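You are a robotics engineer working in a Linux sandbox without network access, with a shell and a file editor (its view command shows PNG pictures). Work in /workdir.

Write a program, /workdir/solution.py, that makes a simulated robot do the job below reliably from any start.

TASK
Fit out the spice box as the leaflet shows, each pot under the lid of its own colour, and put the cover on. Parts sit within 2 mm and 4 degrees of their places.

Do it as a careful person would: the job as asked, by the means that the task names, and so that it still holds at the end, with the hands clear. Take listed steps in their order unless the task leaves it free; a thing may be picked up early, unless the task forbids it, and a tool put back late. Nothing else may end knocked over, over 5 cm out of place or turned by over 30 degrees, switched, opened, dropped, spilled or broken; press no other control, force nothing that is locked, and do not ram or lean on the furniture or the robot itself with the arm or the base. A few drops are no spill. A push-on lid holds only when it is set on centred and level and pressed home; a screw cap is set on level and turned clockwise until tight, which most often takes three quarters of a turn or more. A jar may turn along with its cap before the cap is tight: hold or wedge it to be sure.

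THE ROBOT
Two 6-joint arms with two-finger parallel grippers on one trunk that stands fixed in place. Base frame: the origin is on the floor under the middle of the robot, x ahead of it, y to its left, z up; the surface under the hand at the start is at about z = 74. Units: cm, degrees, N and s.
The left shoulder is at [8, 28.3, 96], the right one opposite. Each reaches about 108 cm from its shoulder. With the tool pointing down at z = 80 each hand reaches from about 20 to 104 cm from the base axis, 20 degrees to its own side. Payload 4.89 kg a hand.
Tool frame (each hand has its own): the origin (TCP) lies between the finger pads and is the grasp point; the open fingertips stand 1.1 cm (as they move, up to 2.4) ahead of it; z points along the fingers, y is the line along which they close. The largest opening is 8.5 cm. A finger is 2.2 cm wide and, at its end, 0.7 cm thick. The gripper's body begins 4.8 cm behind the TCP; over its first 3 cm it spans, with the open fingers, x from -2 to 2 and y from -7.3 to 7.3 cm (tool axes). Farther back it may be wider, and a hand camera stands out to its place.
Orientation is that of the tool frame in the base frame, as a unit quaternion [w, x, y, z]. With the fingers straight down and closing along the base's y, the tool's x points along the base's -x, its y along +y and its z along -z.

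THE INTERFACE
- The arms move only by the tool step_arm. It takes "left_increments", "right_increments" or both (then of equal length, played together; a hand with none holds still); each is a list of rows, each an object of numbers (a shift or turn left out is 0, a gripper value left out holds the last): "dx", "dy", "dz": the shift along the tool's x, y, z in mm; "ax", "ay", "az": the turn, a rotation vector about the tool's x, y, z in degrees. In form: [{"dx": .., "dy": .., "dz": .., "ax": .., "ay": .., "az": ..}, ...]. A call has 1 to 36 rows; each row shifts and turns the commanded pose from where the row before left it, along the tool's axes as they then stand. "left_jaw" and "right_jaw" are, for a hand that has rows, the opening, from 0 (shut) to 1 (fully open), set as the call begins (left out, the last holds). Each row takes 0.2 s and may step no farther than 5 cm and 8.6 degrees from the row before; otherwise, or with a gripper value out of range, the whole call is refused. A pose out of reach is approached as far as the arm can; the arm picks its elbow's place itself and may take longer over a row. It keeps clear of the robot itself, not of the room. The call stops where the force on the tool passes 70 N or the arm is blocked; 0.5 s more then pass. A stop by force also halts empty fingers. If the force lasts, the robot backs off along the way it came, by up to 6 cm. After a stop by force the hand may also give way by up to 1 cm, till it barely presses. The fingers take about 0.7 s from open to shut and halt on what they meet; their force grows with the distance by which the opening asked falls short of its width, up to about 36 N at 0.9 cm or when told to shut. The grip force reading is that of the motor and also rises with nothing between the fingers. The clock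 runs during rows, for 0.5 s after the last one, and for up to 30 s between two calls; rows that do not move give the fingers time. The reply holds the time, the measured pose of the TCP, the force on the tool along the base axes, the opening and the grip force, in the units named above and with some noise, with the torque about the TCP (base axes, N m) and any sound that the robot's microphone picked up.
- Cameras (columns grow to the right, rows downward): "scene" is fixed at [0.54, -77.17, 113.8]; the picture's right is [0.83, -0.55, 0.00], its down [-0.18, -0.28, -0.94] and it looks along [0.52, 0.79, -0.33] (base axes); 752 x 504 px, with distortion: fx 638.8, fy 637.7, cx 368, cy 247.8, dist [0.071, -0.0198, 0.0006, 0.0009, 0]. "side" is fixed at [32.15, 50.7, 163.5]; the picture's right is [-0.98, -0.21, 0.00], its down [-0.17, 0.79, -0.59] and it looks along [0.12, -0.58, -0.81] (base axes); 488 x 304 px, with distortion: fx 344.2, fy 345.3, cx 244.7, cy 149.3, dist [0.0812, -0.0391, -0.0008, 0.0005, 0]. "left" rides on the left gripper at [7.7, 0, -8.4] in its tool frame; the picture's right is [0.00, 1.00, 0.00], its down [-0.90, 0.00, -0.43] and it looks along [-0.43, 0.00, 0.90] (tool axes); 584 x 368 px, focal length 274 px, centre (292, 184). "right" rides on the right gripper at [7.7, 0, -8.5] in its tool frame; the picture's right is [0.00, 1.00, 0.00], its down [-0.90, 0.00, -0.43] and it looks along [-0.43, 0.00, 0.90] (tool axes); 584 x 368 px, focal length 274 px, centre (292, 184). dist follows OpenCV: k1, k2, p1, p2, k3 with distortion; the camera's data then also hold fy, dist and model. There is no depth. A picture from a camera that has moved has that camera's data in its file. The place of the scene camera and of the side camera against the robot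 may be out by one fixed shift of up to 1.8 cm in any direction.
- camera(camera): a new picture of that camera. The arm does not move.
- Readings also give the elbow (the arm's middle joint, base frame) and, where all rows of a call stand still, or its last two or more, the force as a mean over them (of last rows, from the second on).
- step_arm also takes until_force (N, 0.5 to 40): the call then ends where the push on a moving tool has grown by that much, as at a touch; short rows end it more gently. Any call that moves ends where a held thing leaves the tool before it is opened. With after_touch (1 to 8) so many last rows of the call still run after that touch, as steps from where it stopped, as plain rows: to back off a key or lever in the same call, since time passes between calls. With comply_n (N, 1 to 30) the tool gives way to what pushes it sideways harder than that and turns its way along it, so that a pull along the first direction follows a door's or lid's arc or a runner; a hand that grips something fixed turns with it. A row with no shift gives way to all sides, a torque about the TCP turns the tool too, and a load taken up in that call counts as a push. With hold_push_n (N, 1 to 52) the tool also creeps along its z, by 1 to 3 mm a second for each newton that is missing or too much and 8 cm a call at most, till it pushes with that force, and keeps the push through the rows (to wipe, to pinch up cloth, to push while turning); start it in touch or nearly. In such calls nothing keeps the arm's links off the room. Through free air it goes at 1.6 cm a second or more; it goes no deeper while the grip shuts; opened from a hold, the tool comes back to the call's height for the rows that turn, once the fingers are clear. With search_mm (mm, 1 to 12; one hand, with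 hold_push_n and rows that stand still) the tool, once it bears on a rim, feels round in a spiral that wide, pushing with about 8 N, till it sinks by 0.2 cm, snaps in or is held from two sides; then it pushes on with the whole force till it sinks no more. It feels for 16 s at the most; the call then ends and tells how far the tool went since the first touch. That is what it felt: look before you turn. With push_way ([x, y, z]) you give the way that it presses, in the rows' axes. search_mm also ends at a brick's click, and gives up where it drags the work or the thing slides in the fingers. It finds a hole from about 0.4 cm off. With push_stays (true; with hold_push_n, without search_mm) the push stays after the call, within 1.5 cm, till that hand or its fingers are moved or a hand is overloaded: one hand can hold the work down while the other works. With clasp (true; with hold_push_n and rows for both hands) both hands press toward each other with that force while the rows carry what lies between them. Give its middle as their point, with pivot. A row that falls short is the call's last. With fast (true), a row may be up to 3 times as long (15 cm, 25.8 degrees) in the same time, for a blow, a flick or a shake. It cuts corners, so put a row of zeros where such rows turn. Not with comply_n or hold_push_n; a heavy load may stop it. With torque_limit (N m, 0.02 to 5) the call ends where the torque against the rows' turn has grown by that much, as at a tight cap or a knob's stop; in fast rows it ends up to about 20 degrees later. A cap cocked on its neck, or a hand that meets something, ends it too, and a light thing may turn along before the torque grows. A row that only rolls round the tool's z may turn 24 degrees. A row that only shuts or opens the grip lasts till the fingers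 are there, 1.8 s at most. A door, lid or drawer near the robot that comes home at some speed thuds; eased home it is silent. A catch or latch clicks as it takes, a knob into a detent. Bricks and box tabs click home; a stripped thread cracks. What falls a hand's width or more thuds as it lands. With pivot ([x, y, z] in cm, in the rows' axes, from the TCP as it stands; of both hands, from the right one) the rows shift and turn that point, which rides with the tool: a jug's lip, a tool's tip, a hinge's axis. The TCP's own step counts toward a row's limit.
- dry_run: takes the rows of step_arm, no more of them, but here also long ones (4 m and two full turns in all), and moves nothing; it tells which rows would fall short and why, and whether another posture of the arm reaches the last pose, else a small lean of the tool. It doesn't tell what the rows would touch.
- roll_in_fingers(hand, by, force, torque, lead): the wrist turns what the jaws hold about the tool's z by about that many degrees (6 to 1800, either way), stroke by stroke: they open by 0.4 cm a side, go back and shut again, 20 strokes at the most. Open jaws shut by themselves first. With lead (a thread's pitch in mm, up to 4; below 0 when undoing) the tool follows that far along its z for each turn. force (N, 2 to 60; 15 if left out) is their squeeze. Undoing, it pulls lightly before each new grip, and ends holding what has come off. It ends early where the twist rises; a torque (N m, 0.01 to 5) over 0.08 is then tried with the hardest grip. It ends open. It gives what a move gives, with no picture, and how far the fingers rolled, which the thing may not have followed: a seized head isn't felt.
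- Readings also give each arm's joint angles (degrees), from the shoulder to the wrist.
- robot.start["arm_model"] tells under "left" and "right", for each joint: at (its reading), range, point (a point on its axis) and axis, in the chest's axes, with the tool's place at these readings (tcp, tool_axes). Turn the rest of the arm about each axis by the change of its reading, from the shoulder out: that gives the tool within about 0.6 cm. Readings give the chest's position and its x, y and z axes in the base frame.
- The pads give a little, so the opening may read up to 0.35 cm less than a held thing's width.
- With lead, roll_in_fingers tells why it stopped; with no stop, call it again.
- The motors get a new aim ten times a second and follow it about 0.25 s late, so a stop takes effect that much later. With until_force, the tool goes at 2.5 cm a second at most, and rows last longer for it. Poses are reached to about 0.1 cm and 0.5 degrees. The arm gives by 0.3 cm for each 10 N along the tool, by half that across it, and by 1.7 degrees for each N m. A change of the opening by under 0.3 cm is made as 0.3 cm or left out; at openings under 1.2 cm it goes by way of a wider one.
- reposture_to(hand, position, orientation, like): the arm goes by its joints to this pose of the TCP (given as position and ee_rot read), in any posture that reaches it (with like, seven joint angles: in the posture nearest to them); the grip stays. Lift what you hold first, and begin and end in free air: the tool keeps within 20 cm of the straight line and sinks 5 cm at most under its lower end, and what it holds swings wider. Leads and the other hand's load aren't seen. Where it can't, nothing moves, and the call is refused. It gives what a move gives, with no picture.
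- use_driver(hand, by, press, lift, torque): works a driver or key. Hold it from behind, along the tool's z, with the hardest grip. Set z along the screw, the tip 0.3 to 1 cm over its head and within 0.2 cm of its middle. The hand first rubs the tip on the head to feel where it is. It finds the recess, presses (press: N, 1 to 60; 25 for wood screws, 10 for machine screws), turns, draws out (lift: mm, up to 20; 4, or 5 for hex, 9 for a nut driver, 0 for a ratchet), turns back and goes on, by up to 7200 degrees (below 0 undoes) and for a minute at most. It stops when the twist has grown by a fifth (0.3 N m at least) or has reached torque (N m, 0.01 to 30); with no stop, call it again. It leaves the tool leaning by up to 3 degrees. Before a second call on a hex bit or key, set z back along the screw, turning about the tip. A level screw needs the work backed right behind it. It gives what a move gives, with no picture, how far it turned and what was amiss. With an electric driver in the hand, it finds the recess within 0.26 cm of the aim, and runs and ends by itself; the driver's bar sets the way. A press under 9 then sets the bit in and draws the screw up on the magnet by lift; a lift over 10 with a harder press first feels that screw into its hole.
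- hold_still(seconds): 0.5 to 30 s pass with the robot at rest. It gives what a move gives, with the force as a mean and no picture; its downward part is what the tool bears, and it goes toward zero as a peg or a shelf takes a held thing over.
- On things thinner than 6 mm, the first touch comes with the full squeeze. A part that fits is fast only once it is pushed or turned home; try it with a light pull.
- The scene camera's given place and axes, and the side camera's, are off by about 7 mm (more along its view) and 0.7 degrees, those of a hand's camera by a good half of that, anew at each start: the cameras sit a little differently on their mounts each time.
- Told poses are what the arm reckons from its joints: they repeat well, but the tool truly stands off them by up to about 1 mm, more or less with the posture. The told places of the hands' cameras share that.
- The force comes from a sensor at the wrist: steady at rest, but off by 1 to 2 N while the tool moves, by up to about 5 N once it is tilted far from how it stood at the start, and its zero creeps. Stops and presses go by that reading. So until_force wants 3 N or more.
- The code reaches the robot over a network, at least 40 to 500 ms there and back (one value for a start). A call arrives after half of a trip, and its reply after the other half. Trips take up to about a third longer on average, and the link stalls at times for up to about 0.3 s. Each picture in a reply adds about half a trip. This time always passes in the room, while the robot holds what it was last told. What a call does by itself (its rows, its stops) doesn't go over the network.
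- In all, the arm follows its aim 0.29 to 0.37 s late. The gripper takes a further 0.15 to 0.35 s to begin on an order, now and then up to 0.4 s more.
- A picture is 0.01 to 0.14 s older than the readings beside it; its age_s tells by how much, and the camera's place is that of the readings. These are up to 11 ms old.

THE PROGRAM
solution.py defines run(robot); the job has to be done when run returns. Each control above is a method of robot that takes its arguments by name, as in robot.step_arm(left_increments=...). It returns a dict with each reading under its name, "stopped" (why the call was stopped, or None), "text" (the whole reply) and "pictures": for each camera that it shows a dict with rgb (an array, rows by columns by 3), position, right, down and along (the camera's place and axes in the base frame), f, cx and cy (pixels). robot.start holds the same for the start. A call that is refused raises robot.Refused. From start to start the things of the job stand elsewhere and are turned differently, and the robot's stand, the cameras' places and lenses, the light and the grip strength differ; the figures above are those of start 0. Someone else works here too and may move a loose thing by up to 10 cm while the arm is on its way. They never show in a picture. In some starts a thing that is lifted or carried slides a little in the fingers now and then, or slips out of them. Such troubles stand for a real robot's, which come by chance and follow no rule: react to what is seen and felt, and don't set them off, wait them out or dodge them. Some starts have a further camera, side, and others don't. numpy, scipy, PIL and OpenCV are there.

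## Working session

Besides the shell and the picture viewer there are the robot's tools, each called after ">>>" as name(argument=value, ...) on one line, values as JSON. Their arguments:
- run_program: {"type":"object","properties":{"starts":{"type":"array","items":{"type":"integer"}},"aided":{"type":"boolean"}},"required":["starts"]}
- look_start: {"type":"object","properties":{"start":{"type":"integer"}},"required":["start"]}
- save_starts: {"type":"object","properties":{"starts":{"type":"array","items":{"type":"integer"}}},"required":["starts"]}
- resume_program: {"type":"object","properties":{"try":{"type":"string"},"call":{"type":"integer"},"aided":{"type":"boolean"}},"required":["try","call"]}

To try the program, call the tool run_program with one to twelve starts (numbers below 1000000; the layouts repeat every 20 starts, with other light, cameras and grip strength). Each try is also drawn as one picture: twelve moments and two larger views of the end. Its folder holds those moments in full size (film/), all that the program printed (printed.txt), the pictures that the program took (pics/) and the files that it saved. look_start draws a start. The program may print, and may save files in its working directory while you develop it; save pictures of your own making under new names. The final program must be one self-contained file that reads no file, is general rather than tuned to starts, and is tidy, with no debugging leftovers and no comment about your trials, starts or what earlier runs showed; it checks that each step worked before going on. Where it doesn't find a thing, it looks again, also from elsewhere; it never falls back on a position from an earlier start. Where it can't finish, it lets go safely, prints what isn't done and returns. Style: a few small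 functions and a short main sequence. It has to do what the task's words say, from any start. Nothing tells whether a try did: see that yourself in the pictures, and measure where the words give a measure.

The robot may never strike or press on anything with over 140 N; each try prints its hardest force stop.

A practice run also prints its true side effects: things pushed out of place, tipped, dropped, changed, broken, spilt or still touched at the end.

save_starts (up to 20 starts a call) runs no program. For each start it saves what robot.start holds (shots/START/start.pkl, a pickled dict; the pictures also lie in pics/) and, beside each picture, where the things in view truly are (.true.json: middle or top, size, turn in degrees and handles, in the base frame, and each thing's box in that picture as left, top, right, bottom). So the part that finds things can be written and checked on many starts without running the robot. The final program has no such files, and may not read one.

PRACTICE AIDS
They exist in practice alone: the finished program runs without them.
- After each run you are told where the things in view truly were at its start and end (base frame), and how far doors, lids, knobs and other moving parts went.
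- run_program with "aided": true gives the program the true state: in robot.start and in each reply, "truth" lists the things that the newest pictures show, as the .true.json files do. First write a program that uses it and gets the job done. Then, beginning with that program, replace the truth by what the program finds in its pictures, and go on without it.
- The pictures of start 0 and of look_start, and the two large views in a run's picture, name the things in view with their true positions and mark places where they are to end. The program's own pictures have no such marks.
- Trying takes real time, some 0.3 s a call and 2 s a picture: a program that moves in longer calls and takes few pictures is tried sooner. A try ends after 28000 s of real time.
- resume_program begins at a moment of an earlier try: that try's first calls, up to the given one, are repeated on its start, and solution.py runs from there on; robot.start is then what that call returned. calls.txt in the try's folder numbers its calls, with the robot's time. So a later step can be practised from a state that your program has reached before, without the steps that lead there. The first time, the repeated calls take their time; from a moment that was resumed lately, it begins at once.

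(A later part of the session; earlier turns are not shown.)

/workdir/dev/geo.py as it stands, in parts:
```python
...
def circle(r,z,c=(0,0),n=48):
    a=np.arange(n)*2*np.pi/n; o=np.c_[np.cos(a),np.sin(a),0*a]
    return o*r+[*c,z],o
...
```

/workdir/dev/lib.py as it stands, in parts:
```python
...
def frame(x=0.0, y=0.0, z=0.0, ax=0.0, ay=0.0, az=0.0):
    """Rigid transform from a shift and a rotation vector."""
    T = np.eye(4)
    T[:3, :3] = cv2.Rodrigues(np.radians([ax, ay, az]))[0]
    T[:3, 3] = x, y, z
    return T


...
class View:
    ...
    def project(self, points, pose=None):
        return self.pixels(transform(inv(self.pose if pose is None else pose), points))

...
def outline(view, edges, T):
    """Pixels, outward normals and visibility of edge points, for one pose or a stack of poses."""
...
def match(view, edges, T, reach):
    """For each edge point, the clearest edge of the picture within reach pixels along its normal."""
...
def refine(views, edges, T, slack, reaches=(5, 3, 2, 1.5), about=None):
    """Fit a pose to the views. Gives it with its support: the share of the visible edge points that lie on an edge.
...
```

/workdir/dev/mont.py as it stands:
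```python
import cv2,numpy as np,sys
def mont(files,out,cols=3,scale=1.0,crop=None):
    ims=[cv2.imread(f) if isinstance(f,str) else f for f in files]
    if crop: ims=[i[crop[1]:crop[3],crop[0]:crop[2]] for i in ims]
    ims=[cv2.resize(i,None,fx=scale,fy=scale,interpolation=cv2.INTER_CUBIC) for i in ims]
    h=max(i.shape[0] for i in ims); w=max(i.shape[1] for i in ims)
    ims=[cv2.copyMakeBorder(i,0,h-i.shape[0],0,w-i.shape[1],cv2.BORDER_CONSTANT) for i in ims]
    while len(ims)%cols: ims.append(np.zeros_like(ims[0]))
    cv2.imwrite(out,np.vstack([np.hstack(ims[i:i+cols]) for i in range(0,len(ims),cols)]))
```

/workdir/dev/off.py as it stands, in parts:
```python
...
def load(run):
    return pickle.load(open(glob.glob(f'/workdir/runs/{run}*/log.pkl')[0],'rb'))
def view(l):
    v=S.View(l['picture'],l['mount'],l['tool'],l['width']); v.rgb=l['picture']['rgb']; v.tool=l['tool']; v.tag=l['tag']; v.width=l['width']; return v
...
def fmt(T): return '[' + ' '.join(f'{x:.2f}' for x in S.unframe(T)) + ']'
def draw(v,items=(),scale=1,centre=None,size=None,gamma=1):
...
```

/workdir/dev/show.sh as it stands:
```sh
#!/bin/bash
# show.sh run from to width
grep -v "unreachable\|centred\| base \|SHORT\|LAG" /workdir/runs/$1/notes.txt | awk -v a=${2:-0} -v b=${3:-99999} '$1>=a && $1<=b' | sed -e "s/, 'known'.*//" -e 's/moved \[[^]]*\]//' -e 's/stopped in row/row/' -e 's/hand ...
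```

View /tmp/a.png

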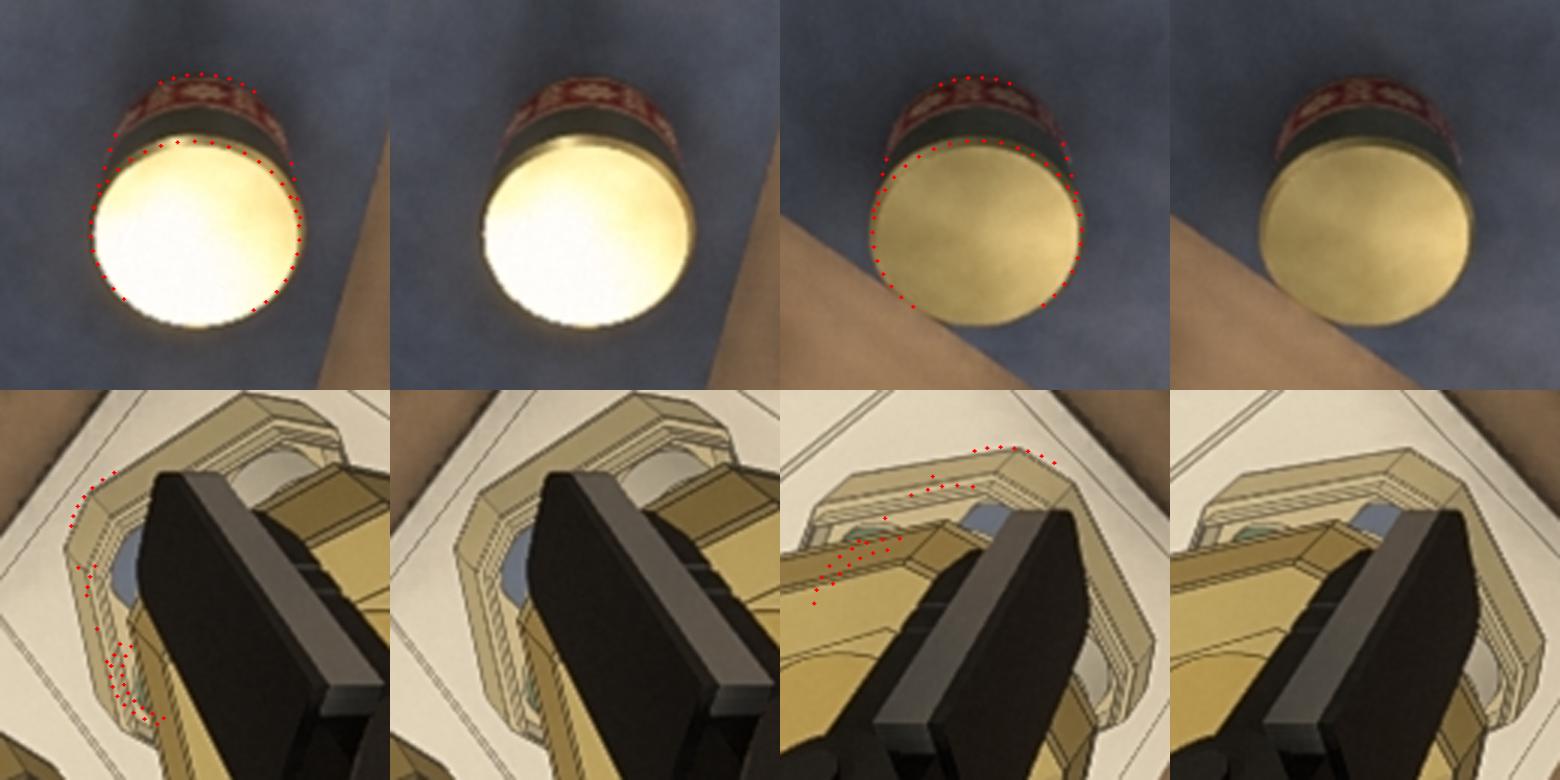

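```bash
cd /workdir/dev; ./show.sh 027_start68 80 1000 150 | grep -v " pre \| grip \| hold \| down \| sits \| way " | head -90; for r in 36 55; do ./show.sh 027_start$r 80 2000 150 | awk '/SET UP/{f=1} f||/PUT/' | grep  "PUT\|found\|MISHAP"; done
```

```text
 134.5 p027  inspect [27.8 -2.0 76.9 2 80 0] 0.42  pot [-0.04  0.14 -0.   -0.  ]
 148.8 p029  inspect [27.7 3.5 76.9 -0 82 -1] 0.49  pot [-0.07  0.16  0.    0.  ]
 162.6 p031  inspect [30.6 -18.7 74.9 -1 -27 5] 0.51  pot [ 0.79 -0.2   1.15  0.18]
 173.0 p033  inspect [30.6 -18.7 75.0 0 -27 -2] 0.51  pot [ 0.75 -0.21  1.11  0.19]
 183.3 p035  inspect [30.6 -18.7 74.9 -0 -27 0] 0.49  pot [ 0.73 -0.16  1.1   0.19]
 196.9 p037  inspect [27.7 1.8 76.9 -1 83 -2] 0.47  pot [-0.07  0.16 -0.   -0.  ]
 210.9 p039  inspect [28.9 -18.6 78.4 1 167 -0] 0.48  pot None
 210.9 p039  found plate [49.4 36.5 74.8 -0 -0 -17] 0.92 None 
 210.9 p039  found lid [31.5 27.6 74.7 -0 -0 0] 0.88 [ 0.45 -0.26  0.19 -0.05] 
 210.9 p039  found lid [35.2 3.6 74.8 1 -0 0] 0.87 [ 0.03 -0.08  0.02 -0.03] 
 210.9 p039  found pot [31.0 16.1 74.8 0 0 -0] 0.86 [-0.04  0.23 -0.19  0.62] 
 210.9 p039  found pot [61.6 4.7 74.8 0 0 -0] 0.73 [ 0.03 -0.05 -0.02  0.02] 
 210.9 p039  found lid [31.6 -32.9 74.8 1 -5 0] 0.72 [-0.13 -0.37 -0.13 -0.13] 
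 210.9 p039  found lid [43.3 -36.5 74.8 -1 -1 0] 0.71 [-0.01  0.18 -0.06  0.16] 
 210.9 p039  found cover [58.9 -21.2 74.8 0 0 -17] 0.71 None 
 210.9 p039  found pot [44.8 -18.1 74.9 0 1 -0] 0.63 [-0.17 -0.22 -0.31 -0.13] 
 210.9 p039 NOSPOT cover
 210.9 p039 NOSPOT plate
 224.5 p041  inspect [35.1 3.5 74.7 0 2 0] 0.95  lid [ 0.05 -0.12  0.01 -0.03]
 251.3 p042 PUT lid [69.54 19.04 74.  ]
 258.8 p044  inspect [62.0 2.8 76.8 -1 -104 2] 0.26  pot [-0.07  0.17 -0.    0.02]
 271.6 p046  inspect [31.5 -33.0 74.8 0 -0 0] 0.89  lid [-0.06 -0.28 -0.07 -0.13]
 290.4 p047 STOPPED row 31 (right hand): the held thing left the tool; the commanded pose is now the measured one 0.93 [69.5 -7.5 79.6 0 179 0]
 290.4 p047 MISHAP in set-up the right hand was held up: row 31 (right hand): the held thing left the tool; the commanded pose is now the measured one
 378.9 p061  inspect [69.4 -7.4 73.9 0 0 -0] 0.87  lid [-0.12 -0.38 -0.22 -0.14]
 388.4 p063  inspect [30.5 -18.7 74.9 -2 -26 6] 0.68  pot [ 0.82 -0.2   1.2   0.12]
 388.4 p063  found plate [49.4 36.5 74.8 0 -0 -17] 0.94 None 
 388.4 p063  found pot [31.0 16.1 74.8 0 0 -0] 0.86 [ 0.04  0.1  -0.08  0.53] 
 388.4 p063  found lid [69.4 18.7 73.8 -0 0 0] 0.85 [ 0.03 -0.11  0.01 -0.02] 
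 388.4 p063  found lid [31.6 27.6 74.7 -0 -0 -0] 0.79 [ 0.46 -0.25  0.25 -0.07] 
 388.4 p063  found pot [55.8 12.5 74.8 0 0 -0] 0.79 [-0.   -0.03 -0.01  0.01] 
 388.4 p063  found lid [43.3 -36.4 74.9 0 -2 -0] 0.74 [-0.    0.17 -0.06  0.16] 
 388.4 p063  found cover [58.9 -21.2 74.8 0 0 -17] 0.71 None 
 388.4 p063  found pot [44.9 -18.1 74.9 0 -0 -0] 0.64 [-0.18 -0.23 -0.34 -0.14] 
 388.4 p063  found lid [69.4 -7.4 73.9 0 0 -0] 0.59 [-0.12 -0.38 -0.22 -0.14] 
 388.4 p063  found pot [30.5 -18.7 74.9 -2 -26 6] 0.51 [ 0.82 -0.2   1.2   0.12] 
 400.7 p065  inspect [55.8 12.5 74.8 -0 0 0] 0.82  pot [ 0.05 -0.14 -0.03  0.07]
 418.9 p066 STOPPED row 23 (left hand): the held thing left the tool; the commanded pose is now the measured one 3.81 [70.5 29.4 80.5 0 179 0]
 418.9 p066 MISHAP in set-up the left hand was held up: row 23 (left hand): the held thing left the tool; the commanded pose is now the measured one
 507.9 p080  inspect [69.4 -7.4 73.9 -0 -0 0] 0.88  lid [-0.13 -0.39 -0.22 -0.14]
 519.1 p082  inspect [30.5 -18.7 74.7 -2 -24 3] 0.47  pot [ 0.69 -0.29  0.89  0.  ]
 529.5 p084  inspect [30.4 -18.8 74.5 -2 -23 4] 0.42  pot [ 0.77 -0.29  0.96  0.03]
 543.2 p086  inspect [29.9 5.3 77.5 0 -95 0] 0.30  pot [ 0.03 -0.06  0.02 -0.03]
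 556.8 p088  inspect [30.5 -18.7 74.6 -1 -23 -2] 0.45  pot [ 0.74 -0.29  0.92  0.03]
 567.3 p090  inspect [28.9 0.4 77.8 -12 -107 8] 0.32  pot [ 0.13 -0.19  0.02 -0.03]
 609.3 p092  inspect [67.9 20.5 78.1 -3 160 -41] 0.24  pot [ 0.18 -0.21  0.07 -0.08]
 618.9 p094  inspect [76.3 16.3 79.2 -14 -125 4] 0.55  pot [ 0.05 -0.09  0.01 -0.03]
 628.4 p096  inspect [69.7 18.3 73.3 -16 -11 1] 0.27  pot [ 0.05 -0.13  0.02 -0.02]
 638.0 p098  inspect [76.2 16.4 78.7 -11 -119 5] 0.45  pot [ 0.05 -0.09  0.01 -0.03]
 647.5 p100  inspect [70.2 19.2 73.4 9 -24 7] 0.25  pot [ 0.04 -0.11  0.04 -0.08]
 657.0 p102  inspect [69.6 18.9 78.8 -0 -176 1] 0.23  pot [ 0.04 -0.13  0.02 -0.01]
 657.0 p102  found pot [31.1 16.1 74.8 0 0 -0] 0.94 [-0.06  0.25 -0.25  0.57] 
 657.0 p102  found plate [49.4 36.5 74.8 -0 -0 -17] 0.90 None 
 657.0 p102  found lid [31.6 27.6 74.7 -0 -0 0] 0.88 [ 0.44 -0.24  0.21 -0.05] 
 657.0 p102  found lid [69.4 18.8 73.8 0 0 -0] 0.87 [ 0.01 -0.08  0.01 -0.02] 
 657.0 p102  found pot [70.5 29.2 73.9 -0 0 0] 0.76 [ 0.11 -0.19  0.01 -0.03] 
 657.0 p102  found lid [43.3 -36.4 74.8 -0 0 0] 0.75 [-0.01  0.17 -0.05  0.15] 
 657.0 p102  found cover [58.9 -21.3 74.9 0 -0 -18] 0.72 None 
 657.0 p102  found pot [44.9 -18.1 74.9 0 0 -0] 0.69 [-0.17 -0.21 -0.33 -0.11] 
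 657.0 p102  found lid [69.4 -7.4 73.9 -0 -0 0] 0.60 [-0.13 -0.39 -0.22 -0.14] 
 669.6 p104  inspect [43.4 -36.4 74.8 -0 0 0] 0.95  lid [ 0.    0.15 -0.06  0.18]
 695.7 p105 PUT lid [65.67  1.13 74.  ]
 703.4 p105 SET UP
 788.2 p119  inspect [30.6 -18.7 74.9 0 -27 0] 0.49  pot [ 0.78 -0.21  1.14  0.19]
 798.7 p121  inspect [30.6 -18.7 74.7 -2 -26 1] 0.47  pot [ 0.66 -0.18  0.96  0.16]
 809.1 p123  inspect [30.5 -18.7 74.9 -0 -27 2] 0.50  pot [ 0.76 -0.21  1.14  0.21]
 819.6 p125  inspect [30.5 -18.7 74.6 -1 -22 -2] 0.40  pot [ 0.67 -0.16  0.83  0.12]
 830.1 p127  inspect [27.8 -2.8 76.7 5 80 4] 0.38  pot [-0.05  0.15  0.   -0.  ]
 844.4 p129  inspect [75.9 -0.4 79.0 -0 179 10] 0.43  pot [ 0.04 -0.08  0.03 -0.02]
 844.4 p129  found plate [49.4 36.5 74.8 -0 -0 -17] 0.92 None 
 844.4 p129  found pot [31.1 16.1 74.8 0 0 -0] 0.89 [-0.02  0.22 -0.19  0.59] 
 844.4 p129  found lid [31.5 27.6 74.7 -0 -0 0] 0.85 [ 0.44 -0.25  0.2  -0.05] 
 844.4 p129  found lid [69.4 18.7 73.8 -0 0 -0] 0.84 [ 0.03 -0.11  0.01 -0.01] 
 844.4 p129  found lid [65.6 1.1 73.8 -0 -0 -0] 0.77 [-0.02  0.16 -0.04  0.09] 
 844.4 p129  found pot [70.5 29.2 73.9 -0 0 -2] 0.76 [ 0.11 -0.19  0.   -0.01] 
 844.4 p129  found cover [58.9 -21.2 74.8 0 0 -17] 0.74 None 
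 844.4 p129  found lid [69.5 -7.5 74.0 -0 0 -0] 0.66 [-0.09 -0.38 -0.07 -0.09] 
 844.4 p129  found pot [44.8 -18.2 74.9 -0 0 0] 0.64 [-0.2  -0.2  -0.32 -0.12] 
 844.4 p129 STEP plate None
 854.8 p131  inspect [49.3 36.6 74.8 -0 -0 -17] 1.00  plate None
 886.4 p133 STEP plate None
 893.7 p135  inspect [48.5 0.1 76.5 -0 -0 -0] 0.72  plate None
 893.7 p135 STEP pot red
 893.7 p135 MISHAP a pot is not to be seen
 978.5 p149  inspect [69.4 -7.4 73.9 -0 -0 1] 0.92  lid [-0.12 -0.39 -0.2  -0.14]
 988.0 p151  inspect [30.5 -18.7 74.9 -0 -26 -2] 0.67  pot [ 0.82 -0.21  1.23  0.12]
 988.0 p151  found lid [65.6 1.1 73.8 0 -0 0] 0.84 [-0.03  0.16 -0.05  0.11] 
 988.0 p151  found lid [69.4 18.8 73.8 0 0 -0] 0.83 [ 0.01 -0.08  0.01 -0.02] 
 988.0 p151  found pot [31.1 16.1 74.8 0 0 0] 0.81 [ 0.03  0.13 -0.13  0.51] 
 988.0 p151  found lid [31.5 27.6 74.7 -0 0 0] 0.77 [ 0.46 -0.25  0.25 -0.07] 
 162.7 p028 PUT plate [79.99 25.95 74.  ]
 200.9 p031 PUT pot [ 78.64 -27.75  74.  ]
 234.3 p034 PUT lid [ 75.62 -13.87  74.  ]
 323.6 p048  found lid [75.6 -13.5 74.0 0 -0 2] 0.94 [-0.03  0.19 -0.04  0.1 ] 
 323.6 p048  found cover [59.3 -41.2 74.9 0 0 -16] 0.89 None 
 323.6 p048  found lid [42.1 -14.6 74.9 1 0 0] 0.83 [-0.15 -0.32 -0.09 -0.11] 
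 323.6 p048  found pot [40.4 -5.1 74.8 -0 -24 2] 0.83 [-0.16 -0.33 -0.47 -0.26] 
 323.6 p048  found pot [78.5 -27.3 74.1 0 0 -0] 0.83 [ 0.59 -0.32  0.58 -0.17] 
 323.6 p048  found pot [58.9 9.0 74.9 0 0 -0] 0.79 [ 0.04 -0.04 -0.01 -0.01] 
 323.6 p048  found pot [44.2 32.2 74.8 -23 -0 -0] 0.76 [-0.04  0.28 -0.23  0.58] 
 323.6 p048  found lid [51.9 20.5 74.8 -0 1 0] 0.69 [ 0.07 -0.1   0.01 -0.02] 
 323.6 p048  found lid [67.6 7.3 74.8 -0 -0 -0] 0.68 [ 0.5  -0.24  0.21 -0.05] 
 323.6 p048  found plate [79.9 25.9 74.0 0 0 32] 0.51 None 
 162.9 p030 PUT lid [85.13 20.76 74.  ]
 203.6 p033 PUT pot [ 85.01 -30.59  74.  ]
 253.7 p045  found plate [75.4 30.6 74.8 0 -0 -13] 0.98 None 
 253.7 p045  found pot [50.5 -10.7 75.0 0 -0 -0] 0.92 [ 0.52 -0.19  0.56 -0.02] 
 253.7 p045  found lid [50.7 -34.0 74.9 -0 2 0] 0.91 [-0.03  0.22 -0.07  0.17] 
 253.7 p045  found pot [55.8 6.3 74.8 0 0 0] 0.89 [-0.34 -0.34 -0.71 -0.24] 
 253.7 p045  found cover [69.6 -35.8 74.9 -0 0 5] 0.86 None 
 253.7 p045  found pot [67.7 -19.3 75.0 0 0 -0] 0.81 [ 0.03 -0.02 -0.01 -0.  ] 
 253.7 p045  found lid [78.4 15.3 74.7 0 1 0] 0.79 [ 0.03 -0.16  0.01 -0.03] 
 253.7 p045  found pot [84.9 -30.5 74.0 -0 0 -0] 0.77 [-0.02  0.25 -0.2   0.52] 
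 253.7 p045  found lid [84.9 20.8 73.8 0 -0 0] 0.76 [ 0.53 -0.32  0.3  -0.12] 
 253.7 p045  found lid [79.2 -9.3 74.9 1 -0 0] 0.72 [-0.1  -0.34 -0.08 -0.08] 
```

```bash
cd /workdir/dev; cat > w2.py <<'E'
from off import *
L=load('027_start68')
P=lambda *a:S.frame(*a)
ims=[]
def marks(v,edges,T,scale,centre,size):
    im=draw(v,[],scale,centre=centre,size=size,gamma=0.7)
    o=np.round(v.project(np.array([centre]))[0]).astype(int)-size//2
    e,n,found,seen,off=S.match(v,edges,T,2.5); p=S.outline(v,edges,T)[0]
    for q,f,s,d in zip(p,found,seen,off):
        if s: cv2.circle(im,tuple(((q-o+.5)*scale*8-4).astype(int).tolist()),14,(0,255,0) if f and abs(d)<1 else (0,255,255) if f else (0,0,255),-1,cv2.LINE_AA,3)
    return im
if __name__=='__main__':
  for i in (31,82,63):
    V=[view(L[i-1]),view(L[i])]
    T,s=S.refine(V,S.POT,P(30.55,-18.7,74.9,0,-27,0),(.3,.3,.3,6,6,3)); print(i,fmt(T),s)
    for v in V: ims+= [marks(v,S.POT,T,3,(29.6,-18.8,77),130),draw(v,[],3,centre=(29.6,-18.8,77),size=130,gamma=0.7)]
  mont(ims,'/tmp/a.png',4)
E
python3 w2.py
```

```text
31 [30.62 -18.72 74.99 -0.14 -27.39 0.10] 0.49047619047619045
82 [30.55 -18.79 74.71 -1.87 -24.68 -0.57] 0.457286432160804
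63 [30.57 -18.75 74.96 -0.52 -26.74 -0.66] 0.67
```

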